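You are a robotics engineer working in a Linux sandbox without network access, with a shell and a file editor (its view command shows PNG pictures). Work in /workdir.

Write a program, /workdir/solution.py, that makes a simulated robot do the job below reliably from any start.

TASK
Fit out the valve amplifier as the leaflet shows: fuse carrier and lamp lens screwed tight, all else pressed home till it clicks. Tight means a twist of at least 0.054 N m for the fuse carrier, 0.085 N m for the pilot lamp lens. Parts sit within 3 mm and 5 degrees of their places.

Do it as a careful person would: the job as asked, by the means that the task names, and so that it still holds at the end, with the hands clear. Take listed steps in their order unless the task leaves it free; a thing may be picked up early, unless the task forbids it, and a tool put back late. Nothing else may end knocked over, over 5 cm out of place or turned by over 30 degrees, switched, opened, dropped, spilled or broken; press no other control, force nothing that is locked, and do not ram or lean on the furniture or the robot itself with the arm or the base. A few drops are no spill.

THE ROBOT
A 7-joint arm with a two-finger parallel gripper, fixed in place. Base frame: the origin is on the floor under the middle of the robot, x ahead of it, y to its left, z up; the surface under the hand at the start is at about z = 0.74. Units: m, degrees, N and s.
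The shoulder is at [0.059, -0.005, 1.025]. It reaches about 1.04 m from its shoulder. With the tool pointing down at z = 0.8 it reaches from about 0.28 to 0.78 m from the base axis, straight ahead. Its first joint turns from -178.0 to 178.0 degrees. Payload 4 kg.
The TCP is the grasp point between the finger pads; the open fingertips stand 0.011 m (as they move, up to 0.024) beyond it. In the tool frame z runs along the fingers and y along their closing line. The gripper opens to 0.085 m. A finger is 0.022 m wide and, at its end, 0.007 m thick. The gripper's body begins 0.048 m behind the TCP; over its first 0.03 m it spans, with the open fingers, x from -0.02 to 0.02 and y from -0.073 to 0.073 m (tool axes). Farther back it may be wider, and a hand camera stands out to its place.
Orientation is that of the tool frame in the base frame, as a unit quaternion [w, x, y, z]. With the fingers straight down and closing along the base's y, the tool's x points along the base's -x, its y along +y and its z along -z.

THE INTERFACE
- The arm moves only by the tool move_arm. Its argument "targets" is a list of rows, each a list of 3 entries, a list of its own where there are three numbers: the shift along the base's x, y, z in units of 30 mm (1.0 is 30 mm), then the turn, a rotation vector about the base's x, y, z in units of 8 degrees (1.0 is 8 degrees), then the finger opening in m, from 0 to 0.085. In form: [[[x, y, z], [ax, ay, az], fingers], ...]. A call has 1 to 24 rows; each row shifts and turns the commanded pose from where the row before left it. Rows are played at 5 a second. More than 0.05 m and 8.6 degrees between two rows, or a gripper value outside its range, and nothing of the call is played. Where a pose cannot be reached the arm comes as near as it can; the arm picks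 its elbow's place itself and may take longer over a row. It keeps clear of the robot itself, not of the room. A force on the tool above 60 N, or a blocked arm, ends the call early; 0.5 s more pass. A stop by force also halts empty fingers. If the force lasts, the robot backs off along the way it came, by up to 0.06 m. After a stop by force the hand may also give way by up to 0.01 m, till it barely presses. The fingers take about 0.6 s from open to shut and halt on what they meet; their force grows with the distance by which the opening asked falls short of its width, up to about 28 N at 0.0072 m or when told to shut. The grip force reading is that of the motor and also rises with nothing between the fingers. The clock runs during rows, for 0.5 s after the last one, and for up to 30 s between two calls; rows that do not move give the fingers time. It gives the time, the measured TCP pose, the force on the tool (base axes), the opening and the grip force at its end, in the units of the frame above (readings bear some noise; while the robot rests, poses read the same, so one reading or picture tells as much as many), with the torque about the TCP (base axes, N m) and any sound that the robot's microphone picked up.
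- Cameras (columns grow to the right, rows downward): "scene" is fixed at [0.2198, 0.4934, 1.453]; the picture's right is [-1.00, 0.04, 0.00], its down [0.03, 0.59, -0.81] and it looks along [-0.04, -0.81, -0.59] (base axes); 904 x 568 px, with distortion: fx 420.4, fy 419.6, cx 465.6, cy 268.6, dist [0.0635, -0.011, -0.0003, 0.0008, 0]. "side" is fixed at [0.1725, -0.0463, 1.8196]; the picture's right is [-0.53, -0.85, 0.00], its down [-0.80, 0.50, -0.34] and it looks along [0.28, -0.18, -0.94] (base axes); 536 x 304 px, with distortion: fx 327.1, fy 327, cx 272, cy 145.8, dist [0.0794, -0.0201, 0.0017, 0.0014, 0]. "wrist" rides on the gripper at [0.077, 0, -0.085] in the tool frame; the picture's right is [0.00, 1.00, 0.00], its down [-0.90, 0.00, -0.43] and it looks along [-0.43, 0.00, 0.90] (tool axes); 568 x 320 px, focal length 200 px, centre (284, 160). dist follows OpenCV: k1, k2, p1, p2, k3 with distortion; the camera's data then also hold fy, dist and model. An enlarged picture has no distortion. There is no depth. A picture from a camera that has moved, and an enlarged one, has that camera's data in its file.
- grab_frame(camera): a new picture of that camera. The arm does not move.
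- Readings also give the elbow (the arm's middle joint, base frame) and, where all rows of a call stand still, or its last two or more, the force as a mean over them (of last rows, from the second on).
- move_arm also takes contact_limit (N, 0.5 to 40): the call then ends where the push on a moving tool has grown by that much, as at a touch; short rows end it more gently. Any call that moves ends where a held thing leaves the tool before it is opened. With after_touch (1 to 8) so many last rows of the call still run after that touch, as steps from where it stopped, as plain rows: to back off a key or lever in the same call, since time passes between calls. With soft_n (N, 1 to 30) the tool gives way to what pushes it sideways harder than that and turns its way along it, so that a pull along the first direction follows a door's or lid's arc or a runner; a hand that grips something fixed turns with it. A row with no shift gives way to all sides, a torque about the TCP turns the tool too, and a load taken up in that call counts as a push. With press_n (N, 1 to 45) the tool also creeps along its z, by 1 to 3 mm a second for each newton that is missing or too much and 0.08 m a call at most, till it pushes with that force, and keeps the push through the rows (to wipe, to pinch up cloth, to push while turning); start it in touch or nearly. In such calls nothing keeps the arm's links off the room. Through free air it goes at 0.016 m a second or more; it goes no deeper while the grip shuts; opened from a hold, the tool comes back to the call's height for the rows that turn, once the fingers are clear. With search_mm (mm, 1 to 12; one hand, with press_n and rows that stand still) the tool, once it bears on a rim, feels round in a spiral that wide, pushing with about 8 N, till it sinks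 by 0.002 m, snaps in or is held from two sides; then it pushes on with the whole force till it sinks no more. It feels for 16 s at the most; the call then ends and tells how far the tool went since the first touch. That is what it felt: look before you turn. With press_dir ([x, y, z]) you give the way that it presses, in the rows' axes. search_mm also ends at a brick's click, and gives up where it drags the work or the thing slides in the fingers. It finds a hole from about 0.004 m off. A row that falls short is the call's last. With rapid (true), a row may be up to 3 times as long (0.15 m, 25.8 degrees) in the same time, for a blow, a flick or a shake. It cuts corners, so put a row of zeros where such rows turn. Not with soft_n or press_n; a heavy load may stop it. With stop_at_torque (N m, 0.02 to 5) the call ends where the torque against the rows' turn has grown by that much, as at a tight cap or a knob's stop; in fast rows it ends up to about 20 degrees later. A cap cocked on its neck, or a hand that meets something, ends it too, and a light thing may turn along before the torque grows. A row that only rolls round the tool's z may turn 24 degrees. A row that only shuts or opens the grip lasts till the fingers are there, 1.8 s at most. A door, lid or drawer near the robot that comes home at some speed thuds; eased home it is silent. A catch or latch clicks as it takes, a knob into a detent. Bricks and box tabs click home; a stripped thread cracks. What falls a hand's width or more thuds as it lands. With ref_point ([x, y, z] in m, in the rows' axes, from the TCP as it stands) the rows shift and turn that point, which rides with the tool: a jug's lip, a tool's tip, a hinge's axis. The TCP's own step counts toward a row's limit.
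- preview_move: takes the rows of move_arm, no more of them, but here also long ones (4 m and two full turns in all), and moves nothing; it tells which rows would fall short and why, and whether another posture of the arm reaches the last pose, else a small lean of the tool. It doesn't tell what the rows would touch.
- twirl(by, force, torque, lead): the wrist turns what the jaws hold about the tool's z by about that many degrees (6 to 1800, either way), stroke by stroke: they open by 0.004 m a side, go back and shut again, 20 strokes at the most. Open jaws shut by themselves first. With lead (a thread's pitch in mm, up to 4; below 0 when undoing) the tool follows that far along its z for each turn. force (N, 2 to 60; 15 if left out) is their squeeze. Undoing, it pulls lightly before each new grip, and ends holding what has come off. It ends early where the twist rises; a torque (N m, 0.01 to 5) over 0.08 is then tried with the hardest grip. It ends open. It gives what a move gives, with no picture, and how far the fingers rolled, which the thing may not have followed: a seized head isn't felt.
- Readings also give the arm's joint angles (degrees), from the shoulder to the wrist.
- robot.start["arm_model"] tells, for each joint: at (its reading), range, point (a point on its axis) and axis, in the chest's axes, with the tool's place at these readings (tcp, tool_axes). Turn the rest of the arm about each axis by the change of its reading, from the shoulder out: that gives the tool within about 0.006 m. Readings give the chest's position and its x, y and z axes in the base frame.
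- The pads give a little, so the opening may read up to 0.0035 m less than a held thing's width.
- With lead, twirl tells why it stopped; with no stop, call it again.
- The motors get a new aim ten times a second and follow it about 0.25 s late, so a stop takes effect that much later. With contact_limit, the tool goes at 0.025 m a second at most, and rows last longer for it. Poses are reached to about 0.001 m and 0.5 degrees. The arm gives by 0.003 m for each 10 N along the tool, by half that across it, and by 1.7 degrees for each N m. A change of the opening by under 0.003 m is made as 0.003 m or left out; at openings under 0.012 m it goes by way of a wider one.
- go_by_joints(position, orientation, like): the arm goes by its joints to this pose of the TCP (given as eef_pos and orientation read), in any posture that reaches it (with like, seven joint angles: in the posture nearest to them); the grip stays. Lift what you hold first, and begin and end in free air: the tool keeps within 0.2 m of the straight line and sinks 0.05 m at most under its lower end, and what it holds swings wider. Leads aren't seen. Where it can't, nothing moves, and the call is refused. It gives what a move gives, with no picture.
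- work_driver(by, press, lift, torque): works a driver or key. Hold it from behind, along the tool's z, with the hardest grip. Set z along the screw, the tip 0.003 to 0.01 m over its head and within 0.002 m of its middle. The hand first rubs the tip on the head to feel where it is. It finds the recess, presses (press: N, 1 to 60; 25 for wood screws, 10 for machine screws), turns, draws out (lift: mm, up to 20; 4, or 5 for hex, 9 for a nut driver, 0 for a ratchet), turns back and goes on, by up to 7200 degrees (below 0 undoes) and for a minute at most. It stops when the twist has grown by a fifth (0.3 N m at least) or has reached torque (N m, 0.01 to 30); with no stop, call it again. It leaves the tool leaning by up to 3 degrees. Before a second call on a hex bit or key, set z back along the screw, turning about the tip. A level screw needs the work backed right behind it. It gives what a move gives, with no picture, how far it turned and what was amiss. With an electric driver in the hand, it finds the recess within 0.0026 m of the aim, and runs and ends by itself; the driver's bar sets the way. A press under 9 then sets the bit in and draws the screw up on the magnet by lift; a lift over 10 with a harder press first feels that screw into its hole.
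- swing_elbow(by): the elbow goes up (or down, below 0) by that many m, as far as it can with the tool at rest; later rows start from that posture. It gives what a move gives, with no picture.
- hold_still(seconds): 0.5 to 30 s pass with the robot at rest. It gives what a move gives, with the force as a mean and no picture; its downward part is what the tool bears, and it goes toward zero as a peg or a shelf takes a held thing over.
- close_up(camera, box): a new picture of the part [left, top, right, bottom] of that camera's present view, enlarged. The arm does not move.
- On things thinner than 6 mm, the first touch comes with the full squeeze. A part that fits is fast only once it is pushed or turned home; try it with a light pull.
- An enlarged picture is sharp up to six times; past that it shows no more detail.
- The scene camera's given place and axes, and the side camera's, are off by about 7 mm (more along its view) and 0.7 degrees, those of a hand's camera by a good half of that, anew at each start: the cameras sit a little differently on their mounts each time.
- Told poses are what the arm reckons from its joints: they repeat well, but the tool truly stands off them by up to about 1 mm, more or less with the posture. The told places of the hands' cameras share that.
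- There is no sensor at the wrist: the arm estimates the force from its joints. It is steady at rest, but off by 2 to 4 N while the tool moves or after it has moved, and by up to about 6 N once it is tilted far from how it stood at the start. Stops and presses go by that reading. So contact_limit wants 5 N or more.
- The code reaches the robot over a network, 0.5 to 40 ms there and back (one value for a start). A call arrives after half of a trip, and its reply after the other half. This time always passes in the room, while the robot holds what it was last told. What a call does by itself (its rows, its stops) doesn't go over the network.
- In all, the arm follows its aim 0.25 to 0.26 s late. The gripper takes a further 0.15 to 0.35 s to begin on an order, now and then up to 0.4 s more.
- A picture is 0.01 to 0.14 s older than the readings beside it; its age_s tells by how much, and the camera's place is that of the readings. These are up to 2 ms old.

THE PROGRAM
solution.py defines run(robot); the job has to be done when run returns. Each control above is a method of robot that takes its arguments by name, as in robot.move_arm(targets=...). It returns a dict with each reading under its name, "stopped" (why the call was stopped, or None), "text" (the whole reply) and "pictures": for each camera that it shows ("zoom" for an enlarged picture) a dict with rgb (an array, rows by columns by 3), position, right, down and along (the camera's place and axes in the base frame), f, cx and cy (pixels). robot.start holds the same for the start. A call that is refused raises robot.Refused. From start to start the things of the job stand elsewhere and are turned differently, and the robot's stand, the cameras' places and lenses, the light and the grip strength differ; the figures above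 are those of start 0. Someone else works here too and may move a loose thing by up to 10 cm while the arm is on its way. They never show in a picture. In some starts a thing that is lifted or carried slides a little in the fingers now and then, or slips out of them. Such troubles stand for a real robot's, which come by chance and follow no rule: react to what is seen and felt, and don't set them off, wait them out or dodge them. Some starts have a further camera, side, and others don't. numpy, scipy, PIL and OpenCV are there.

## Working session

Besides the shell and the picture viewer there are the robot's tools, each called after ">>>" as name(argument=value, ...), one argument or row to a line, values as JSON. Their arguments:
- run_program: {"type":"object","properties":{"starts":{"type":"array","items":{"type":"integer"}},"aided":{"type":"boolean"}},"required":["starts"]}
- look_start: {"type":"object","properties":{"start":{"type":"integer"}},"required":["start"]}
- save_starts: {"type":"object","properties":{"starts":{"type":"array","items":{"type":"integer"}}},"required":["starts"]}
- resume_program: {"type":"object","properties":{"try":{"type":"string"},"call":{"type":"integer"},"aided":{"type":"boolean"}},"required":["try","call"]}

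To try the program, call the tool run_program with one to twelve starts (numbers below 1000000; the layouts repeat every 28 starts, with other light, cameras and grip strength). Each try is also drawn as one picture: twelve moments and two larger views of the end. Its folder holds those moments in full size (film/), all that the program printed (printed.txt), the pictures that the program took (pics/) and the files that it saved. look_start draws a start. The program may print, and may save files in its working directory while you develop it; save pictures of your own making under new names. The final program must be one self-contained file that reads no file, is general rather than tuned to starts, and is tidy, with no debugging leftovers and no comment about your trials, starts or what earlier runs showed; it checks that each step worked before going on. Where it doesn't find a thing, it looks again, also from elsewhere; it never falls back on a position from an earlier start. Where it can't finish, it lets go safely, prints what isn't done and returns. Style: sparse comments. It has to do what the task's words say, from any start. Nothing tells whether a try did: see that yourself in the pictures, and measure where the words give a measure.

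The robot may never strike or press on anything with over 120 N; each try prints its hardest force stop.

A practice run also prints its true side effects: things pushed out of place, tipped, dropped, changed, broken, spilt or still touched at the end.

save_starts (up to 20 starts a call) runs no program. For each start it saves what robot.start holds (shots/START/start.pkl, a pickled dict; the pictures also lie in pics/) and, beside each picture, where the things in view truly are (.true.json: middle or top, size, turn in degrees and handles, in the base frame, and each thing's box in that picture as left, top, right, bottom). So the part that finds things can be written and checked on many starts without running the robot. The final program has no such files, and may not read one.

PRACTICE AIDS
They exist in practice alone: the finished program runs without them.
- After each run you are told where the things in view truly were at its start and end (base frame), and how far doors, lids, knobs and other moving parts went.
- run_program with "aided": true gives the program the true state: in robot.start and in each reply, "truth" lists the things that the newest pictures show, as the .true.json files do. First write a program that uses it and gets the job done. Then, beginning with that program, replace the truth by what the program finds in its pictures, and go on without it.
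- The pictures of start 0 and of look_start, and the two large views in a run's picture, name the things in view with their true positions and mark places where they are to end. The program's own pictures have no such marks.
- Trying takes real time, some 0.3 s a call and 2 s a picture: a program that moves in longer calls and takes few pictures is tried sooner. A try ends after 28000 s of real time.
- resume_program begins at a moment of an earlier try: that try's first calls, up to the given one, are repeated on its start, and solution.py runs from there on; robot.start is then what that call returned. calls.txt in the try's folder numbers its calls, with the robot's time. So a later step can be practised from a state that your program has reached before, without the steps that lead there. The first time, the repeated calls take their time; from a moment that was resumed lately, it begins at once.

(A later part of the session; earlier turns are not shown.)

```bash
cd /workdir && cat src/c_arm.py src/c_world.py src/d_eyes.py
```

```text
# ---------------------------------------------------------------- arm

UPPER_ARM, FOREARM, WRIST_TO_TCP = 0.4208, 0.3144, 0.3095
JOINT_LOW = np.array([-175, -126, -175, 2, -175, -117, -175])
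JOINT_HIGH = np.array([175, 126, 175, 145, 175, 117, 175])
JOINT_MARGIN = np.array([15, 10, 10, 12, 12, 6, 12])
FLANGE = np.diag([-1.0, -1.0, 1.0])
FULL_OPEN = 0.085
STILL = np.zeros(3), np.zeros(3)


class Kinematics:
    """The arm as a shoulder, an elbow and a wrist, in the bench frame."""

    def __init__(self, shoulder, yaw):
        self.shoulder = shoulder
        self.base = turn(UP, yaw)

    def forward(self, q):
        r = self.base @ turn(UP, q[..., 0]) @ turn(EY, q[..., 1]) @ turn(UP, -q[..., 2])
        p = self.shoulder + UPPER_ARM * r[..., 2]
        r = r @ turn(EY, q[..., 3])
        p = p + FOREARM * r[..., 2]
        r = r @ turn(UP, -q[..., 4]) @ turn(EY, q[..., 5]) @ turn(UP, -q[..., 6]) @ FLANGE
        return p + WRIST_TO_TCP * r[..., 2], r

    def elbow(self, q):
        return self.shoulder + UPPER_ARM * (self.base @ turn(UP, q[..., 0]) @ turn(EY, q[..., 1]))[..., 2]

    def inverse(self, p, r, swivel=0.0):
        """Joint angles for poses, and by how many degrees they keep inside the usable range."""
        w = (p - WRIST_TO_TCP * r[..., 2] - self.shoulder) @ self.base
        r = self.base.T @ r
        d = np.linalg.norm(w, axis=-1)
        bend = (d ** 2 - UPPER_ARM ** 2 - FOREARM ** 2) / (2 * UPPER_ARM * FOREARM)
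        q4 = np.arccos(np.clip(bend, -1, 1))
        lift = np.arctan2(FOREARM * np.sin(q4), UPPER_ARM + FOREARM * np.cos(q4))
        q2 = np.degrees(np.arccos(w[..., 2] / d) - lift)
        upper = turn(w, np.full(d.shape, swivel)) @ turn(UP, bearing(w)) @ turn(EY, q2)
        side = np.where(q2 < 0, -1.0, 1.0)
        q1 = np.arctan2(side * upper[..., 1, 2], side * upper[..., 0, 2])
        q2 = side * np.arccos(np.clip(upper[..., 2, 2], -1, 1))
        q3 = -np.arctan2(side * upper[..., 2, 1], -side * upper[..., 2, 0])
        hand = np.swapaxes(upper @ turn(EY, np.degrees(q4)), -1, -2) @ r @ FLANGE
        side = np.where(hand[..., 0, 2] < -0.2 * np.abs(hand[..., 1, 2]), -1.0, 1.0)
        q5 = -np.arctan2(side * hand[..., 1, 2], side * hand[..., 0, 2])
        q6 = side * np.arccos(np.clip(hand[..., 2, 2], -1, 1))
        q7 = -np.arctan2(side * hand[..., 2, 1], -side * hand[..., 2, 0])
        q = np.degrees(np.stack([q1, q2, q3, q4, q5, q6, q7], -1))
        room = (np.minimum(q - JOINT_LOW, JOINT_HIGH - q) - JOINT_MARGIN).min(-1)
        return q, room - 100 * np.maximum(bend - 1, 0)

    def room(self, p, r):
        return self.inverse(p, r)[1]


class Arm:
    """The robot's controls, with poses in the bench frame."""

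    def __init__(self, robot):
        self.robot = robot
        self.reading = robot.start
        self.opening = FULL_OPEN
        self.snapped = False
        self.origin, self.axes = np.zeros(3), np.eye(3)
        self.aim = self.p, self.r
        self.set_bench(np.zeros(3), 0.0)

    def set_bench(self, origin, yaw):
        p, r = self.origin + self.axes @ self.aim[0], self.axes @ self.aim[1]
        self.origin, self.yaw, self.axes = np.asarray(origin, float), yaw, turn(UP, yaw)
        self.aim = (p - self.origin) @ self.axes, self.axes.T @ r
        start = self.robot.start
        points = np.array(start["arm_model"]["point"])
        shoulder = np.array(start["chest position"]) + [points[0, 0], points[0, 1], points[1, 2]]
        self.kin = Kinematics((shoulder - self.origin) @ self.axes, -yaw)

    @property
    def p(self):
        return (np.array(self.reading["eef_pos"]) - self.origin) @ self.axes

    @property
    def r(self):
        return self.axes.T @ Rotation.from_quat(np.roll(self.reading["orientation"], -1)).as_matrix()

    @property
    def q(self):
        return np.array(self.reading["joint angles"])

    @property
    def force(self):
        return np.array(self.reading.get("mean force", self.reading["force"])) @ self.axes

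    @property
    def width(self):
        return self.reading["width"]

    def ask(self, name, **arguments):
        reply = getattr(self.robot, name)(**arguments)
        self.snapped |= any(line.startswith("heard") and "snap" in line for line in reply["text"].split("\n"))
        return reply

    def call(self, name, **arguments):
        self.reading = self.ask(name, **arguments)
        self.aim = self.p, self.r
        return self.reading

    def play(self, steps, **options):
        """Plays (shift, turn) steps from the commanded pose; tells why they ended early, if they did."""
        for i in range(0, len(steps), 24):
            p, r = self.aim
            rows = []
            for shift, spin in steps[i:i + 24]:
                rows.append([(self.axes @ shift / 0.03).tolist(), (self.axes @ spin / 8).tolist(), float(self.opening)])
                p, r = p + shift, Rotation.from_rotvec(spin, degrees=True).as_matrix() @ r
            reply = self.call("move_arm", targets=rows, **options)
            if "left the tool" in reply["text"]:
                raise Lost("the part slipped out")
            if reply["stopped"] or "out of reach" in reply["text"]:
                return reply["stopped"] or "out of reach"
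            if "press_n" not in options:
                self.aim = p, r
        return None

    def follow(self, poses, step=0.045, rest=1, **options):
        """Goes through the poses in straight pieces, easing in and out."""
        ps, rs = (np.array(x) for x in zip(self.aim, *poses))
        spins = rotvec(rs[1:] @ np.swapaxes(rs[:-1], 1, 2))
        cost = np.maximum(np.linalg.norm(np.diff(ps, axis=0), axis=1) / step, np.linalg.norm(spins, axis=1) / 8.2)
        marks = np.r_[0, np.cumsum(cost + 1e-9)]
        paces = np.r_[0.5, np.ones(int(marks[-1])), 0.5] if marks[-1] > 0.5 else np.ones(1)
        steps, p, r = [], ps[0], rs[0]
        for s in np.cumsum(paces) / paces.sum() * marks[-1]:
            i = min(np.searchsorted(marks, s) - 1, len(cost) - 1)
            t = (s - marks[i]) / (marks[i + 1] - marks[i])
            p_next = ps[i] + t * (ps[i + 1] - ps[i])
            r_next = Rotation.from_rotvec(t * spins[i], degrees=True).as_matrix() @ rs[i]
            steps.append((p_next - p, rotvec(r_next @ r.T)))
            p, r = p_next, r_next
        return self.play(steps + [STILL] * rest, **options)

    def line(self, p, r=None, **options):
        return self.follow([(p, self.aim[1] if r is None else r)], **options)

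    def fingers(self, opening):
        self.opening = min(opening, FULL_OPEN)
        self.play([STILL])

    def by_joints(self, p, r):
        quaternion = np.roll(Rotation.from_matrix(self.axes @ r).as_quat(), 1)
        return self.call("go_by_joints", position=(self.origin + self.axes @ p).tolist(),
                         orientation=quaternion.tolist(), like=self.kin.inverse(p, r)[0].tolist())


# ---------------------------------------------------------------- what is in the way


def tip_reach(opening):
    """How far the fingertips stand beyond the TCP."""
    return np.sqrt(0.0575 ** 2 - (0.037 - (0.0854 - opening) / 2) ** 2) - 0.033


@functools.lru_cache(maxsize=None)
def hand_balls(opening):
    """The hand as balls (x, y, z, radius) in the tool frame."""
    h, t = opening / 2 / MM, tip_reach(opening) / MM
    knuckle = np.interp(h, [0, 10, 42.7], [58, 61, 64.4]), np.interp(h, [0, 10, 42.7], [-67.5, -71, -90])
    finger = [(x, h + 3.5, t - z, 3.5) for x in (-7.5, 0, 7.5) for z in (3.5, 9, 15, 21, 27, 34)]
    finger += [(x, h + y, t - 0.5, 0.5) for x in (-10.5, 0, 10.5) for y in (0.5, 6.5)]
    finger += [(x, h + 9, t - z, 5) for x in (-3, 3) for z in (11, 19, 27, 35)]
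    finger += [(x, h + y, t - 49.5, 8) for x in (-7.5, 7.5) for y in (9, 17, 25)]
    finger += [(x, y, z, 8) for x in (-7, 7) for y, z in np.linspace((h + 26, t - 50), knuckle, 4)[1:]]
    finger += [(x, y, z, 7) for x in (-12.5, 12.5) for y, z in np.linspace((h + 8, t - 47), (13, -78), 4)[:3]]
    finger += [(x, 10, -59, 10) for x in (-9, 9)] + [(0, 24, -84, 20), (0, 46, -88, 15)]
    finger += [(60, 24, -150, 26), (82, 14, -102, 24)]
    body = [(0, 0, -110, 39), (0, 0, -135, 40), (-42, 0, -100, 19), (-42, 0, -116, 19), (52, 0, -112, 20)]
    body += [(0, 0, -z, 49) for z in (165, 200, 240, 275, 310)]
    return np.array(finger + [(x, -y, z, r) for x, y, z, r in finger] + body) * MM


def drum_distance(points, middle, axis, half, radius):
    local = points - middle.astype(points.dtype)
    along = local @ axis.astype(points.dtype)
    a = np.abs(along) - half
    b = np.sqrt(np.maximum(np.einsum("...i,...i", local, local) - along ** 2, 0)) - radius
    return np.hypot(np.maximum(a, 0), np.maximum(b, 0)) + np.minimum(np.maximum(a, b), 0)


def box_distance(points, middle, half, axes):
    d = np.abs((points - middle.astype(points.dtype)) @ axes.astype(points.dtype)) - half.astype(points.dtype)
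    outside = np.maximum(d, 0)
    depth = np.minimum(np.maximum(np.maximum(d[:, 0], d[:, 1]), d[:, 2]), 0)
    return np.sqrt(np.einsum("ij,ij->i", outside, outside)) + depth


def distance_to(parts, points):
    return np.min([drum_distance(points, *drum) for part in parts for drum in part.drums()]
                  or [np.ones(points.shape[:-1])], 0)


def box(ranges):
    low, high = np.reshape(ranges, (3, 2)).T * MM
    return (low + high) / 2, (high - low) / 2, np.eye(3)


UNSEEN = [box((-650, -150, -400, 400, 740, 855)), box((-700, 700, -400, 400, 740, 825))]  # where parts may stand


class World:
    """Boxes and cylinders, with the distance to them."""

    def __init__(self):
        self.boxes = {name: box(ranges) for name, ranges in BLOCKS.items()}
        self.boxes["leaflet"] = np.array([0.015, 0.348, 0.810]), np.array([0.28, 0.175, 0.1]), turn(EX, 53.5)
        self.posts = [(np.array([x, y, DECK / MM]) * MM, UP, top * MM - DECK, radius * MM) for x, y, radius, top in POSTS]
        self.unseen = UNSEEN
        self.fitted, self.loose, self.heaps = [], [], []

    def distance(self, points, reach=0.08, without=None, loose=True):
        """Distance from points to all that lies within reach of them."""
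        flat = points.reshape(-1, 3).astype(np.float32)
        nearest = np.full(len(flat), reach, np.float32)
        if not len(flat):
            return nearest.reshape(points.shape[:-1])
        columns = np.ascontiguousarray(flat.T)
        low, high = columns.min(1), columns.max(1)
        parts = self.fitted + self.loose * loose
        drums = self.posts + self.heaps * loose + [drum for part in parts if part is not without for drum in part.drums()]
        solids = [(box_distance, b, np.abs(b[2]) @ b[1]) for b in [*self.boxes.values()] + self.unseen * loose]
        solids += [(drum_distance, d, np.abs(d[1]) * d[2] + d[3]) for d in drums]
        for measure, solid, span in solids:
            first, last = solid[0] - span - reach, solid[0] + span + reach
            if (first < high).all() and (last > low).all():
                near = np.flatnonzero((columns[2] < last[2]) & (columns[0] > first[0]) & (columns[0] < last[0])
                                      & (columns[1] > first[1]) & (columns[1] < last[1]))
                nearest[near] = np.minimum(nearest[near], measure(flat[near], *solid))
        return nearest.reshape(points.shape[:-1])

    def clearance(self, p, r, balls, **options):
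        """The least gap between the balls, riding with the tool, and the world, for each pose."""
        points = p[..., None, :] + balls[:, :3] @ np.swapaxes(r, -1, -2)
        return (self.distance(points, **options) - balls[:, 3]).min(-1)


# ---------------------------------------------------------------- cameras


class View:
    """A picture with its camera's place and axes in the bench frame."""

    def __init__(self, picture, arm, mount=None):
        self.picture, self.rgb = picture, picture["rgb"]
        self.focal = np.array([picture["f"], picture.get("fy", picture["f"])])
        self.centre = np.array([picture["cx"], picture["cy"]]) - 0.5
        self.dist = picture.get("dist")
        self.place(arm.origin, arm.axes, np.zeros(6) if mount is None else mount)

    def place(self, origin, bench_axes, mount):
        u, _, v = np.linalg.svd(np.array([self.picture[k] for k in ("right", "down", "along")]).T)
        told = u @ v
        self.at = (self.picture["position"] + told @ mount[:3] - origin) @ bench_axes
        self.axes = bench_axes.T @ told @ Rotation.from_rotvec(mount[3:]).as_matrix()
        return self

    def project(self, points):
        local = (points - self.at) @ self.axes
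        xy = local[..., :2] / np.maximum(local[..., 2:], 1e-3)
        if self.dist is not None:
            k1, k2, p1, p2, k3 = self.dist
            x, y = xy[..., 0], xy[..., 1]
            rr = np.minimum(x * x + y * y, 3.0)
            gain = 1 + rr * (k1 + rr * (k2 + rr * k3))
            xy = np.stack([x * gain + 2 * p1 * x * y + p2 * (rr + 2 * x * x),
                           y * gain + p1 * (rr + 2 * y * y) + 2 * p2 * x * y], -1)
        return xy * self.focal + self.centre

    def rays(self, pixels):
        xy = (np.asarray(pixels, float) - self.centre) / self.focal
        if self.dist is not None:
            xy = cv2.undistortPoints(xy.reshape(-1, 1, 2), np.eye(3), np.asarray(self.dist)).reshape(xy.shape)
        return np.concatenate([xy, np.ones(xy.shape[:-1] + (1,))], -1) @ self.axes.T

    def on_level(self, pixels, z):
        rays = self.rays(pixels)
        return self.at + rays * (z - self.at[2]) / np.minimum(rays[..., 2:], -1e-3)

    def inside(self, pixels, border=0):
        h, w = self.rgb.shape[:2]
        u, v = pixels[..., 0], pixels[..., 1]
        return (u >= border) & (u <= w - 1 - border) & (v >= border) & (v <= h - 1 - border)

    def flatten(self, image, middle, half, step):
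        """The picture as a map of the level plane through middle; rows run along y."""
        xs, ys = (np.arange(-round(h / step), round(h / step) + 1) * step for h in half)
        grid = np.stack([*np.meshgrid(xs, ys), np.zeros((len(ys), len(xs)))], -1) + middle
        uv = self.project(grid).astype(np.float32)
        return cv2.remap(image, uv[..., 0], uv[..., 1], cv2.INTER_LINEAR), self.inside(uv)


class Eyes:
    """Takes pictures, and knows how the hand camera truly sits."""

    def __init__(self, mover):
        self.mover, self.arm = mover, mover.arm
        arm = self.arm
        self.mount = np.zeros(6)
        self.wide = arm.robot.start["pictures"]["wrist"]
        self.size = np.array(self.wide["rgb"].shape[1::-1])
        self.told = View(self.wide, arm, self.mount)
        self.told = (self.told.at - arm.p) @ arm.r, arm.r.T @ self.told.axes

    @property
    def in_tool(self):
        at, axes = self.told
        return at + axes @ self.mount[:3], axes @ Rotation.from_rotvec(self.mount[3:]).as_matrix()

    def pose_for(self, point, distance, azimuth, lean, above=0.0, aside=0.0):
        """A tool pose that shows the point so many degrees above and beside the picture's middle."""
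        at, axes = self.in_tool
        r = hand_axes(azimuth, lean)
        sight = unit(np.stack([np.tan(np.radians(aside)), -np.tan(np.radians(above)), np.ones_like(above)], -1))
        offset = at + np.asarray(distance)[..., None] * sight @ axes.T
        return point - (r @ offset[..., None])[..., 0], r

    def go_and_see(self, point, toward, distance, span, part=None):
        """A picture of the point from as near to the direction toward as the arm can come."""
        arm, mover = self.arm, self.mover
        wide = span > 0.8 * distance
        grid = np.meshgrid([1, 1.25, 1.6], np.arange(-30, 211, 15), np.arange(-30, 71, 10),
                           [16] if wide else [8, 22], [0] if wide else [-25, 0, 25])
        far, azimuth, lean, above, aside = (g.ravel().astype(float) for g in grid)
        p, r = self.pose_for(point, far * distance, azimuth, lean, above, aside)
        q, room = arm.kin.inverse(p, r)
        sight = unit(p + r @ self.in_tool[0] - point)
        cost = (angle_between(sight, toward) + 25 * (far - 1) + 0.1 * np.abs(aside)
                + 0.06 * np.abs(q - arm.q).max(-1) + 0.04 * np.abs(q[:, 4:] * [1, 0, 1]).max(-1))
        order = np.argsort(cost + 1e3 * (room <= 0))[:min(400, (room > 0).sum())]
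        if part is not None:
            path = point + sight[order, None] * np.arange(part.kind.radius + 0.004, 0.12, 0.006)[:, None]
            cost[order] += 40 * (mover.world.distance(path, reach=0.01, without=part).min(1) < 0.005)
            order = order[np.argsort(cost[order])]
        for i in order[mover.gaps(p[order], r[order], q[order]) > BERTH + 5 * MM][:8]:
            if mover.travel(p[i], r[i], rest=2):
                return self.wrist(point, span)
        raise Trouble("no place to look from")

    def wrist(self, point=None, span=None):
        """A picture from the hand; with a point, enlarged so that it shows a ball of that span there."""
        arm = self.arm
        if point is None:
            picture = arm.ask("grab_frame", camera="wrist")["pictures"]["wrist"]
        else:
            at, axes = self.in_tool
            local = ((point - arm.p) @ arm.r - at) @ axes
            focal = self.wide["f"]
            stretch = np.linalg.norm(local) / local[2]
            zoom = np.clip(self.size[1] * local[2] / (focal * span * stretch), 1.01, 6)
            half = self.size / 2 / zoom
            middle = np.clip(local[:2] / local[2] * focal + self.size / 2, half, self.size - half)
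            box = np.r_[middle - half, middle + half]
            picture = arm.ask("close_up", camera="wrist", box=box.tolist())["pictures"]["zoom"]
        view = View(picture, arm, self.mount)
        view.hand = arm.p, arm.r, arm.width
        return view

    def fixed(self, camera):
        return View(self.arm.ask("grab_frame", camera=camera)["pictures"][camera], self.arm)
```

```bash
cd /workdir && cat src/d_move.py src/i_grasp.py
```

```text
# ---------------------------------------------------------------- getting about

BERTH = 0.022


class Mover:
    """Takes the hand and its load from pose to pose, clear of the world."""

    def __init__(self, arm, world):
        self.arm, self.world = arm, world
        self.load = None

    def balls(self):
        hand = hand_balls(round(float(np.clip(self.arm.width, 0, FULL_OPEN)), 3))
        if self.load is None:
            return hand
        skin = self.load.skin(0.008)
        return np.vstack([hand, np.c_[skin, np.zeros(len(skin))]])

    def gaps(self, p, r, q):
        wrist = p - WRIST_TO_TCP * r[..., 2]
        forearm = np.linspace(wrist, self.arm.kin.elbow(q), 6, axis=-2)
        return np.minimum(self.world.clearance(p, r, self.balls()), self.world.distance(forearm).min(-1) - 0.05)

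    def stations(self, p, r, q):
        """Poses over this one that a straight move reaches freely, with their joint angles."""
        kin = self.arm.kin
        inward = unit((kin.shoulder - p) * [1, 1, 0])
        found = [(0.0, p, q)]
        for lift in (0.03, 0.06, 0.10, 0.15, 0.21):
            for pull in (0, 0.35, 0.8, -0.5):
                line = np.linspace(p, p + lift * (UP + pull * inward), 9)
                rs = np.broadcast_to(r, (9, 3, 3))
                qs, room = kin.inverse(line, rs)
                if room[-1] < min(0, room[0]) or np.abs(np.diff(qs, axis=0)).max() > 45:
                    continue
                gaps = self.gaps(line, rs, qs)
                if gaps.min() >= min(gaps[0], BERTH) - 1.5 * MM:
                    found.append((lift * np.hypot(1, pull), line[-1], q + qs[-1] - qs[0]))
                    break
        return found

    def sweep(self, corners):
        qs = np.vstack([np.linspace(a, b, int(np.abs(b - a).max() / 2.5) + 3) for a, b in itertools.pairwise(corners)])
        return (*self.arm.kin.forward(qs), qs)

    def route(self, p, r):
        arm, kin = self.arm, self.arm.kin
        rises, drops = self.stations(arm.p, arm.r, arm.q), self.stations(p, r, kin.inverse(p, r)[0])
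        pairs = sorted(itertools.product(rises, drops), key=lambda pair: pair[0][0] + pair[1][0])
        for arch in (0, 0.08, 0.2):
            for (_, p0, q0), (_, p1, q1) in pairs:
                corners = [q0, q1]
                if arch:
                    turned = kin.forward((q0 + q1) / 2)[1]
                    middle, room = kin.inverse((p0 + p1) / 2 + arch * UP, turned)
                    if room < 0:
                        continue
                    corners.insert(1, middle)
                ps, rs, qs = self.sweep(corners)
                if self.gaps(ps[::3], rs[::3], qs[::3]).min() >= BERTH and self.gaps(ps, rs, qs).min() >= BERTH:
                    ps += np.linspace(p0 - ps[0], p1 - ps[-1], len(ps))
                    return [(p0, arm.r), *zip(ps[1:-1], rs[1:-1]), (p1, r), (p, r)]
        return None

    def travel(self, p, r, rest=1):
        """Goes to the pose; False if there is no free way."""
        self.settle_elbow()
        path = self.route(p, r)
        if path is None:
            return False
        ended = self.arm.follow(path, rest=rest)
        if ended:
            raise Trouble("the arm was held up: " + ended)
        return True

    def settle_elbow(self):
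        if abs(self.arm.q[2]) > 20:
            self.arm.call("swing_elbow", by=0.15)


# ---------------------------------------------------------------- choosing a grasp

PAD_HALF, PAD_LENGTH = 0.011, 0.035
LEAST_GAP, SIDE_GAP = 1.2 * MM, 3 * MM


@dataclass(eq=False)
class Grasp:
    """A pose of the tool in a part's frame."""
    p: np.ndarray
    r: np.ndarray
    width: float
    cost: float = 0.0

    @property
    def tilt(self):
        return angle_between(self.r[:, 2], -UP)


def gap_to(part, p, r, opening):
    balls = hand_balls(round(opening, 4))
    return (distance_to([part], p[..., None, :] + balls[:, :3] @ r.T) - balls[:, 3]).min(-1)


def pinches(kind, low, high, tilts, backs):
    """Grasps of a turned part, between two heights, with the fingers coming from its x side."""
    heights = np.arange(low, high, 0.5) * MM
    width = round(2 * kind.radius_at(heights).max(), 4)
    tip = tip_reach(width)
    for tilt, side, back, depth in itertools.product(tilts, (1, -1), backs, (-4, 0, 3.5, 8)):
        along = -slant(0, tilt)
        r = np.c_[np.cross(side * EY, along), side * EY, along]
        p = (high - back) * MM * UP + (depth * MM - tip) * along
        x, _, z = ((heights[:, None] * UP - p) @ r).T
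        bite = np.min([PAD_HALF - np.abs(x), tip - z, z - tip + PAD_LENGTH], 0) / MM
        contact = 0.5 * (bite > 0).sum()
        if contact >= 7 and bite.max() >= 3 and back <= high - low + 8 and (tilt > 10 or not depth):
            yield Grasp(p, r, width, max(22 - contact, 0) / 12 + max(6 - bite.max(), 0) / 3)


@functools.lru_cache(maxsize=None)
def grasps_of(kind):
    """All sound grasps of a kind of part, the best first."""
    part = Part(kind, np.zeros(3), np.eye(3))
    if kind is HANDLE:
        bar = part.pieces()[0]
        rolls = [Part(BAR, bar.foot, np.c_[up, np.cross(EY, up), EY]) for up in slant(0, np.arange(-90, 91, 15))]
        grasps = [Grasp(roll.foot + roll.frame @ g.p, roll.frame @ g.r, g.width, g.cost)
                  for roll in rolls for g in pinches(BAR, 0, 70, (90, 70, 50), (35,))]
    else:
        grasps = [grasp for low, high in kind.grips for grasp in
                  pinches(kind, low, high, (0, 4, 15, 30, 45, 60, 75, 90, 110, 130, 145), (2, 5, 8, 11, 15, 21, 29))]
    grasps = [grasp for grasp in grasps if gap_to(part, grasp.p, grasp.r, grasp.width + 1.5 * MM) > 0]
    for grasp in grasps:
        grasp.cost += grasp.tilt / 30
    return sorted(grasps, key=lambda grasp: grasp.cost)


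def tool_poses(grasps, part):
    """For each grasp, the tool's poses all round the part."""
    if part.kind is HANDLE:
        frames = part.frame @ turn(UP, np.array([0, 180]))
    else:
        x = unit(np.cross(np.cross(part.axis, UP if abs(part.axis[2]) < 0.98 else EX), part.axis))
        frames = np.c_[x, np.cross(part.axis, x), part.axis] @ turn(UP, np.arange(0, 360, 15))
    p, r = np.array([grasp.p for grasp in grasps]), np.array([grasp.r for grasp in grasps])
    return part.foot + np.einsum("sij,gj->gsi", frames, p), frames @ r[:, None]


def way_up(part):
    """The first move of a part that is taken up: out of its hole, if it stands in one."""
    holes = [hole for hole, _ in holes_for(part.kind)] if part.axis[2] > 0.9 else []
    if any(np.linalg.norm(part.foot[:2] - hole[:2]) < 0.006 for hole in holes):
        tops = [seat.clear for seat in SEATS
                if seat.home.kind is part.kind and np.linalg.norm(part.foot[:2] - seat.home.foot[:2]) < 0.006]
        return part.axis * (max(tops, default=part.foot[2] + part.kind.peg) + 0.006 - part.foot[2])
    return 0.008 * UP


def way_down(seat):
    return (seat.clear + 0.010 - seat.home.foot[2]) * UP


@dataclass
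class Pick:
    grasp: Grasp
    p: np.ndarray
    r: np.ndarray
    start: np.ndarray
    opening: float
    settled: Part  # the part as it lies once the fingers have shut
    cost: float


class Planner:
    """Weighs grasps by the room that the hand and the arm have where a part lies and where it is to go."""

    def __init__(self, arm, world):
        self.arm, self.world = arm, world

    def strain(self, grasps, part, lift, without=None, spare=2 * SIDE_GAP):
        """The tool's poses round the part and their cost, infinite where the hand cannot be."""
        p, r = tool_poses(grasps, part)
        shape = p.shape[:2]
        p, r = p.reshape(-1, 3), r.reshape(-1, 3, 3)
        widths = np.repeat([grasp.width for grasp in grasps], shape[1])
        cost = np.full(len(p), np.inf)
        for width in set(widths):
            some = np.flatnonzero((widths == width) & (r[:, 2, 2] < 0.1))
            if not len(some):
                continue
            q, room = self.arm.kin.inverse(p[some], r[some])
            room = np.minimum(room, self.arm.kin.room(p[some] + lift, r[some]))
            balls = np.unique(np.vstack([hand_balls(round(min(width + extra, FULL_OPEN), 4))
                                         for extra in np.linspace(0, spare, 2 + int(spare / 0.02))]), axis=0)
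            balls[:, 3] += 0.03 * np.maximum(-balls[:, 2], 0)
            gap = np.where(room > 0, 0.01, -1)
            for group in (balls[:, 3] > 0.016, balls[:, 3] < 0.002, (balls[:, 3] >= 0.002) & (balls[:, 3] <= 0.016)):
                free = gap > LEAST_GAP
                gap[free] = np.minimum(gap[free], self.world.clearance(
                    p[some[free]], r[some[free]], balls[group], reach=balls[group, 3].max() + 0.01, without=without))
            awkward = np.maximum(8 - room, 0) / 8 + np.maximum(20 - np.abs(q[:, 5]), 0) / 10 + np.abs(q[:, 6]) / 900
            cost[some] = np.where(gap > LEAST_GAP, awkward + np.maximum(5 - gap / MM, 0) / 3, np.inf)
        return p.reshape(*shape, 3), r.reshape(*shape, 3, 3), cost.reshape(shape)

    def way_out(self, p, r, opening, part):
        """The point, clear of the part, from which the open hand slides straight to this pose."""
        rising = unit(UP - r[:, 1] * r[2, 1])
        for way in (-r[:, 2], unit(rising - r[:, 2]), rising):
            line = p + np.arange(0, 0.1, 0.005)[:, None] * way
            gaps, rs = gap_to(part, line, r, opening), np.broadcast_to(r, (len(line), 3, 3))
            end = 4 + np.argmax(np.r_[gaps[4:-1] > 0.012, True])
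            clear = self.world.clearance(line, rs, hand_balls(round(opening, 4)), without=part)
            if gaps.min() > 0 and clear[:end + 1].min() > LEAST_GAP and self.arm.kin.room(line, rs)[:end + 1].min() > -4:
                return line[end]
        return None

    def pick(self, part, weigh, settled=None, spare=2 * SIDE_GAP):
        """The best pick of the part; weigh gives what the grasps cost afterwards."""
        settled = settled or part
        grasps, options = grasps_of(part.kind), []
        for i in range(0, len(grasps), 30):
            chunk = grasps[i:i + 30]
            if len(options) >= 20 and chunk[0].cost > options[4][0]:
                break
            after = weigh(chunk)
            chunk, after = [grasp for grasp, a in zip(chunk, after) if a < np.inf], after[after < np.inf]
            if chunk:
                p, r, cost = self.strain(chunk, settled, way_up(settled), part, spare)
                options += [(cost[g, s] + after[g] + chunk[g].cost, chunk[g], p[g, s], r[g, s])
                            for g, s in np.argwhere(cost < np.inf)]
                options.sort(key=lambda option: option[0])
        for cost, grasp, p, r in options[:40]:
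            for extra in (0.010, 0.005, 0):
                opening = min(grasp.width + spare + extra, FULL_OPEN)
                start = self.way_out(p, r, opening, part)
                if start is not None and (not extra or self.world.clearance(
                        p, r, hand_balls(round(opening, 4)), without=part) > extra / 3):
                    return Pick(grasp, p, r, start, opening, settled, cost)
        return None

    def pick_for(self, part, seat):
        """A pick that also serves to put the part on its seat."""
        def weigh(grasps):
            cost = self.strain(grasps, seat.home, way_down(seat), part)[2].min(1)
            return np.where([grasp.tilt < 91 for grasp in grasps], cost, np.inf)
        return self.pick(part, weigh)

    def pick_to_move(self, part):
        """Any pick, if need be one that turns or shifts a lying part as the fingers shut."""
        def weigh(grasps):
            return np.array([abs(grasp.tilt - 75) / 60 - grasp.tilt / 30 + 3 for grasp in grasps])

        aside = unit(np.cross(part.axis, UP) + 1e-9)
        nudges = [(0, 0, 0.006), (3, 0, 0.006), (-3, 0, 0.006), (0, 20, 0.022), (0, -20, 0.022), (7, 0, 0.014),
                  (-7, 0, 0.014), (0, 42, 0.045), (0, -42, 0.045)]
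        for shift, spin, spare in nudges:
            settled = part.moved(shift * MM * aside, np.radians(spin) * UP)
            found = self.pick(part, weigh, settled, spare)
            if found:
                return found
        return None

    def places(self, grasp, target, lift):
        """Poses of the tool that hold the part at the target, the best first."""
        p, r, cost = (x[0] for x in self.strain([grasp], target, lift))
        cost = cost + np.abs(self.arm.kin.inverse(p, r)[0] - self.arm.q).max(-1) / 300 + 12 * np.abs(r[:, 2, 1])
        return [(cost[i], p[i], r[i]) for i in np.argsort(cost) if cost[i] < np.inf]

    def open_spots(self):
        """A few places on the table, well away from the other parts and in easy reach."""
        spots = np.array([[x, y, TABLE] for x in np.arange(-0.30, 0.41, 0.05) for y in (-0.23, -0.26, -0.29)])
        crowding = np.maximum(0.1 - distance_to(self.world.loose, spots), 0) / 0.01
        stretch = np.abs(np.linalg.norm((spots - self.arm.kin.shoulder)[:, :2], axis=1) - 0.5) / 0.08
        return spread_out(spots, np.tile(UP, (len(spots), 1)), -crowding - stretch - (spots[:, 1] < -0.28), 0.12, 3)[0]

    def lay_downs(self, grasp, seat):
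        """Ways to put a held part down in the open, best the ones from which it goes straight to its seat."""
        kind = seat.home.kind
        onward = [g for g in grasps_of(kind) if g.tilt < 91]
        onward = [g for g, cost in zip(onward, self.strain(onward, seat.home, way_down(seat))[2].min(1)) if cost < 2]
        spots, options = self.open_spots(), []
        for tilts in ((90,) if kind.peg else (0, 90), (72,), (55,)):
            for spot, tilt, yaw in itertools.product(spots, tilts, range(0, 360, 30)):
                if yaw and not tilt:
                    continue
                frame = turn(UP, yaw) @ turn(EY, tilt)
                target = Part(kind, spot - frame[:, 2] * kind.length / 2, frame)
                target = target.moved((TABLE - target.skin()[:, 2].min()) * UP)
                rolling_off = abs(target.axis[0]) * (1 if tilt == 90 else 20)
                for cost, p, r in self.places(grasp, target.moved(MM * UP), 0.02 * UP)[:1]:
                    fitting = [g for g in onward if (g.tilt > 25) == (tilt > 0)][:40]
                    then = min(self.strain(fitting, target, 0.01 * UP)[2].min(1) + [g.cost for g in fitting]
                               if fitting else [20])
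                    options.append((cost + rolling_off + min(then, 20), target, p, r))
            if options:
                break
        return sorted(options, key=lambda option: option[0])
```

```bash
cd /workdir && cat src/j_scout.py src/k_hands.py src/l_main.py
```

```text
# ---------------------------------------------------------------- keeping track of the parts


class Scout:
    """Finds the loose parts and measures how they lie."""

    def __init__(self, eyes):
        self.eyes, self.arm, self.world = eyes, eyes.arm, eyes.mover.world
        self.cast, self.doubted, self.surveys = None, None, 0

    def survey(self, wanted):
        """Looks the whole bench over, each time from other sides."""
        world = self.world
        world.unseen = UNSEEN
        swing = (0, 25, -25)[self.surveys % 3]
        self.surveys += 1
        views = [self.eyes.go_and_see(np.array([x, y, 0.76]), slant(azimuth + swing, tilt), 0.33, 0.33)
                 for x, y, sides in SURVEY for azimuth, tilt in sides]
        self.cast = colour_cast(views[::4], world)
        world.loose, world.heaps = find_parts([sort_pixels(view, world, self.cast) for view in views], world, wanted)
        world.unseen = []

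    def look(self, part, toward=None):
        span = max(0.07, 1.25 * np.hypot(part.kind.length, 2 * part.kind.radius))
        if toward is None:
            view = self.eyes.wrist(part.middle, span)
        else:
            view = self.eyes.go_and_see(part.middle, toward, 0.2, span, part)
        return sort_pixels(view, self.world, self.cast)

    def others(self, part):
        return [other for other in self.world.loose + self.world.fitted if other is not part]

    def guesses(self, part, views, axes):
        """The poses near this one that agree best with the colours seen."""
        if part.kind is HANDLE:
            return [replace(part, score=handle_score(part, views))]
        score = resting_score(part.kind, views, self.world)
        poses = climb(score, np.tile(part.middle, (len(axes), 1)), np.array(axes), 0.003, 8, 9)
        return [Part.about(part.kind, *pose) for pose in zip(*poses)]

    def refine(self, part, views, others):
        """Sets a part on the edges seen, and square on the bench if it nearly stands."""
        chance = np.random.default_rng(0)
        best = snap_to_edges(part, views, others=others)
        for shift, spin in chance.normal(size=(16, 2, 3)):
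            trial = snap_to_edges(best.moved(1.2 * MM * shift, 0.07 * spin), views, reach=3, others=others)
            best = max(best, trial, key=lambda option: option.score)
        plumb = UP * np.sign(best.axis[2])
        if angle_between(best.axis, plumb) > np.degrees(0.0032 / best.kind.length):
            return best
        best = best.moved(np.zeros(3), np.cross(best.axis, plumb))
        return snap_to_edges(best, views, spins=[UP] * (best.kind is HANDLE), reach=1, others=others)

    def measure(self, part, views):
        """The part as the views show it, whichever end is up; None if it is not there."""
        guesses = self.guesses(part, views, (part.axis, -part.axis))
        least = max(max(guess.score for guess in guesses) - 0.15, 0.5 * LEAST_SCORE)
        options = []
        for guess in guesses:
            if guess.score >= least:
                sharp = self.refine(guess, views, self.others(part))
                hole = hole_contrast(sharp, views) if part.kind is SHIELD else 0
                options.append((guess.score + sharp.score + 0.3 * hole, sharp))
        return max(options, key=lambda option: option[0], default=(0, None))[1]

    def examine(self, part):
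        """Measures a loose part from close by."""
        side = bearing(part.axis) if abs(part.axis[2]) < 0.9 else 0
        sides = (side, 45), (side + (90 if abs(side) > 90 else -90), 40), (side + 180, 45)
        self.views = [self.look(part, slant(*side)) for side in sides]
        seen = self.measure(part, self.views)
        if seen is None or seen.score < 0.09:
            raise Lost(f"a {part.kind.name} is not where it was")
        self.world.loose[self.world.loose.index(part)] = seen
        return seen

    def confirm(self, part):
        """Makes sure, from where the hand is, that the part still lies as it was measured."""
        if self.doubted is not None and np.linalg.norm(self.doubted.middle - part.middle) < 0.002:
            return
        view = self.look(part)
        colours = self.guesses(part, [view], [part.axis])[0].score
        edges = snap_to_edges(part, [view], (EX, EY), [], reach=1.5, others=self.others(part)).score
        if colours < -0.2 or edges < max(0.45 * part.score, 0.08):
            self.doubted = part
            raise Trouble(f"a {part.kind.name} seems to have been moved")

    def in_hand(self, load):
        """How the held part sits in the fingers now."""
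        p, r = self.arm.p, self.arm.r
        part = load.carried(p, r)
        view = self.look(part)
        return snap_to_edges(part, [view], r.T[[0, 2]], r.T[[1]], reach=3).seen_from(p, r)


# ---------------------------------------------------------------- handling a part

TOUCH, PROBE, MOST_PUSH = 6, 10, 36  # N
STIFFNESS = 1.5 / MM


def squared(load):
    """A part in the tool frame, as the shutting fingers centre it."""
    across = load.frame[:, 1] if load.kind is HANDLE else load.axis
    load = load.moved(np.zeros(3), np.cross(across, unit(across * [1, 0, 1])))
    centre = load.at(BAR_HEIGHT) if load.kind is HANDLE else load.middle
    return load.moved(-centre[1] * EY)


def grasp_on(load, width):
    return Grasp(-load.foot @ load.frame, load.frame.T, round(width, 4))


def carrying(load, r, target):
    """The pose nearest to these axes in which the tool holds its load at the target."""
    if load.kind is HANDLE:
        r = min(target.frame @ turn(UP, np.array([0, 180])) @ load.frame.T, key=lambda other: np.abs(other - r).sum())
    else:
        r = Rotation.align_vectors([target.axis], [r @ load.axis])[0].as_matrix() @ r
    return target.foot - r @ load.foot, r


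class Hands:
    """Takes parts up, puts them down, presses and screws them."""

    def __init__(self, scout, planner):
        self.scout, self.planner = scout, planner
        self.arm, self.world, self.mover = scout.arm, scout.world, scout.eyes.mover
        self.idle_force = np.zeros(3)

    @property
    def held(self):
        return self.mover.load.carried(self.arm.p, self.arm.r)

    def grip(self, part, pick):
        arm = self.arm
        arm.fingers(pick.opening)
        if not self.mover.travel(pick.start, pick.r, rest=2):
            raise Trouble(f"no way to the {part.kind.name}")
        self.scout.confirm(part)
        arm.line(pick.p, step=0.008, contact_limit=8, rest=0)
        if np.linalg.norm(arm.p - pick.p) > 0.003:
            arm.line(pick.start, step=0.015)
            raise Trouble(f"something is in the way of the {part.kind.name}")
        arm.fingers(0)
        if abs(arm.width - pick.grasp.width) > 0.0035:
            arm.fingers(pick.opening)
            arm.line(pick.start, step=0.015)
            raise Lost(f"the fingers missed the {part.kind.name}")
        self.world.loose.remove(part)
        self.mover.load = squared(pick.settled.seen_from(arm.p, arm.r))

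    def take(self, part, pick):
        self.grip(part, pick)
        self.arm.line(self.arm.aim[0] + way_up(pick.settled), step=0.008)

    def hover(self, grasp, target, lift):
        """Brings the hand to over the target; gives the tool's pose at the target."""
        arm = self.arm
        for _, p, r in self.planner.places(grasp, target, lift)[:8]:
            leaves = not grasp.width or self.planner.way_out(p, r, grasp.width + 2 * SIDE_GAP, target) is not None
            if leaves and self.mover.travel(p + lift, r, rest=2):
                self.idle_force, arm.snapped = arm.force, False
                return p, r
        raise Trouble(f"no way to the seat of the {target.kind.name}")

    def ease(self):
        """Takes the push off."""
        self.arm.line(self.arm.p + 0.5 * MM * UP, self.arm.r)

    def let_go(self):
        """Opens and draws back; gives the part as it was left."""
        arm, part = self.arm, self.held
        self.ease()
        self.mover.load = None
        for spare in (0.014, 0.009, 2 * SIDE_GAP):
            opening = min(arm.width + spare, FULL_OPEN)
            away = self.planner.way_out(arm.p, arm.r, opening, part)
            if away is not None:
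                break
        arm.fingers(opening)
        arm.play([STILL] * 2)
        arm.line(arm.p - 0.04 * arm.r[:, 2] if away is None else away, step=0.012)
        self.world.loose.append(part)
        return part

    def put_down(self, seat):
        """Lays the load in the open, from where it can be taken to its seat."""
        arm, mover = self.arm, self.mover
        for _, target, p, r in self.planner.lay_downs(grasp_on(mover.load, arm.width), seat)[:8]:
            if mover.travel(p + 0.015 * UP, r):
                arm.line(p - 4 * MM * UP, step=0.004, contact_limit=TOUCH)
                return self.let_go()
        raise Trouble("no room to put the part down")

    def push(self, over, floor, most):
        """Pushes down step by step till it clicks, the tool is at that height or the force is that much.

        The arm yields sideways as it pushes; each step takes that back, so that it stays over the point.
        """
        arm = self.arm
        for _ in range(45):
            force = arm.force - self.idle_force
            if arm.snapped or arm.p[2] < floor or force[2] > most:
                break
            drift = (arm.p - over - force / STIFFNESS) * [1, 1, 0] * (force[2] > 2)
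            arm.play([(-0.5 * drift.clip(-0.003, 0.003) - 2 * MM * UP, np.zeros(3)), STILL])

    def insert(self, seat):
        """Sets the load into its seat and, unless it is to be screwed, presses it home."""
        arm, mover = self.arm, self.mover
        p, r = self.hover(grasp_on(mover.load, arm.width), seat.home, way_down(seat))
        self.scout.in_hand(mover.load)
        depth = seat.rim - seat.home.foot[2]
        arm.line(p - MM * UP, r, step=0.005, contact_limit=TOUCH, rest=0)
        touched = arm.p[2]
        self.push(p, p[2] - 0.003, PROBE)
        if not arm.snapped and arm.p[2] > max(touched - 1.5 * MM, p[2] + 0.6 * depth):
            self.ease()
            arm.play([STILL] * 4, press_n=PROBE, press_dir=(-UP).tolist(), search_mm=6)
            if not arm.snapped and arm.p[2] > touched - 1.2 * MM:
                arm.line(p + way_down(seat), r, step=0.008)
                raise Trouble("it does not find its way in")
            if seat.home.kind.length < 0.05:
                p = np.r_[arm.p[:2], p[2]]
        if not seat.torque:
            self.push(p, p[2] - 0.003, MOST_PUSH)

    def press_on(self, part, seat):
        """Presses a part that stands in its seat home with the shut fingertips."""
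        arm = self.arm
        self.world.loose.remove(part)
        try:
            arm.line(arm.p + 0.02 * UP, step=0.01)
            arm.fingers(0)
            tip = seat.home.kind.length * UP - tip_reach(0) * hand_axes(0, 6)[:, 2]
            p, r = self.hover(Grasp(tip, hand_axes(0, 6), 0), seat.home, 0.03 * UP)
        finally:
            self.world.loose.append(part)
        arm.line(p, r, step=0.005, contact_limit=TOUCH, rest=0)
        self.push(p, p[2] - 0.003, MOST_PUSH)
        home = arm.snapped or abs(arm.p[2] - p[2]) < 1.2 * MM
        self.ease()
        arm.line(p + 0.03 * UP, r, step=0.01)
        if not home:
            raise Trouble("it does not click home")

    def regrip(self, part):
        """Takes a part that stands in its seat from straight above."""
        pick = self.planner.pick(part, lambda grasps: np.where([grasp.tilt < 6 for grasp in grasps], 0, np.inf))
        if pick is None:
            raise Trouble("no room to turn it")
        self.grip(part, pick)
        self.idle_force = self.arm.force

    def screw(self, seat):
        """Turns the load home till the wrist feels the torque."""
        arm, rolled = self.arm, 0
        self.push(arm.p, arm.p[2] - 0.005, 4)
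        for _ in range(3):
            reply = arm.call("twirl", by=900, force=25, torque=seat.torque, lead=1.0)
            arm.opening = arm.width
            rolled += float(reply["text"].split("fingers rolled:")[1].split()[0])
            if "rose to the torque" in reply["text"]:
                break
        else:
            raise Trouble("it does not get tight")
        if rolled < 500 and self.held.foot[2] > seat.home.foot[2] + 1.5 * MM:
            arm.call("twirl", by=-rolled - 120, force=25, lead=-1.0)
            arm.fingers(0)
            raise Trouble("it sticks on its thread")


# ---------------------------------------------------------------- the job

ATTEMPTS = 7
FITS_OVER = {LENS: BULB, SHIELD: SMALL}


def stands_in(part, seat):
    return (np.linalg.norm((part.foot - seat.home.foot)[:2]) < 0.003 and angle_between(part.axis, UP) < 5
            and part.foot[2] < seat.rim - 0.002)


class Fitter:
    def __init__(self, robot):
        self.arm, self.world = Arm(robot), World()
        self.mover = Mover(self.arm, self.world)
        self.eyes = Eyes(self.mover)
        self.scout, self.planner = Scout(self.eyes), Planner(self.arm, self.world)
        self.hands = Hands(self.scout, self.planner)
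        self.open_seats = list(SEATS)
        self.stale = True

    def parts_for(self, seat):
        """The loose parts that suit the seat; it looks from up to three sets of places for them."""
        for surveys in itertools.count():
            parts = [part for part in self.world.loose if part.kind is seat.home.kind]
            if parts and not self.stale or surveys == 3:
                return parts
            self.scout.survey([seat.home.kind for seat in self.open_seats])
            self.stale = False

    def move_out(self, part):
        """Lays a part in the open, if the hand can get at it."""
        pick = self.planner.pick_to_move(part)
        if pick is None:
            return None
        self.hands.take(part, pick)
        return self.hands.put_down(next(seat for seat in self.open_seats if seat.home.kind is part.kind))

    def clear_way(self, part):
        """Moves a neighbour that keeps the hand from the part."""
        loose = self.world.loose
        for other in sorted(loose, key=lambda other: distance_to([other], part.middle))[1:5]:
            loose.remove(other)
            helps = self.planner.pick_to_move(part)
            loose.append(other)
            if helps and self.move_out(self.scout.examine(other)):
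                return
        raise Trouble(f"the {part.kind.name} is out of the hand's reach")

    def fetch(self, part, seat):
        """Gets a measured part into the hand, held so that it can go on its seat."""
        for _ in range(4):
            pick = self.planner.pick_for(part, seat)
            if pick:
                return self.hands.take(part, pick)
            part = self.scout.examine(self.move_out(part) or self.clear_way(part) or part)
        raise Trouble(f"no grasp suits the {part.kind.name}")

    def choose(self, parts, seat):
        def cost(part):
            pick = self.planner.pick_for(part, seat)
            return -1 if stands_in(part, seat) else pick.cost if pick else 100 - part.score
        return min(parts, key=cost) if len(parts) > 1 else parts[0]

    def fit(self, seat, parts, afresh):
        """Puts one of the parts on the seat; unless afresh, one that already stands in it is only made fast."""
        arm, hands = self.arm, self.hands
        part, clicked = self.scout.examine(self.choose(parts, seat)), False
        if afresh or not stands_in(part, seat):
            self.fetch(part, seat)
            hands.insert(seat)
            clicked = arm.snapped
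            if not seat.torque or grasp_on(self.mover.load, arm.width).tilt > 6:
                part = hands.let_go()
        if seat.torque:
            if self.mover.load is None:
                hands.regrip(self.scout.examine(part))
            hands.screw(seat)
            part = hands.let_go()
        elif not clicked:
            hands.press_on(part, seat)
        self.world.loose.remove(part)
        self.world.fitted.append(seat.home)
        self.open_seats.remove(seat)

    def recover(self, seat):
        """Frees the hand after a mishap."""
        arm, mover = self.arm, self.mover
        if mover.load is not None and arm.width < 0.004:
            mover.load, self.stale = None, True
        if mover.load is not None and stands_in(self.hands.held, seat):
            self.hands.let_go()
        if mover.load is not None:
            self.hands.put_down(next(seat for seat in self.open_seats if seat.home.kind is mover.load.kind))

    def attend(self, seat):
        if any(other.home.kind is FITS_OVER.get(seat.home.kind) and other.label == seat.label
               for other in self.open_seats):
            return
        for attempt in range(ATTEMPTS):
            try:
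                self.recover(seat)
                parts = self.parts_for(seat)
                return parts and self.fit(seat, parts, afresh=attempt % 3 == 2)
            except Trouble as trouble:
                print(f"{seat.home.kind.name}, {seat.label}: {trouble}")
                self.stale |= isinstance(trouble, Lost)

    def work(self):
        locate_bench(self.arm, self.eyes)
        for seat in SEATS:
            self.attend(seat)
        self.mover.travel(np.array([0, -0.2, 1.0]), hand_axes(90))


def run(robot):
    fitter = Fitter(robot)
    fitter.work()
    for seat in fitter.open_seats:
        print(f"not done: {seat.home.kind.name}, {seat.label}")
```

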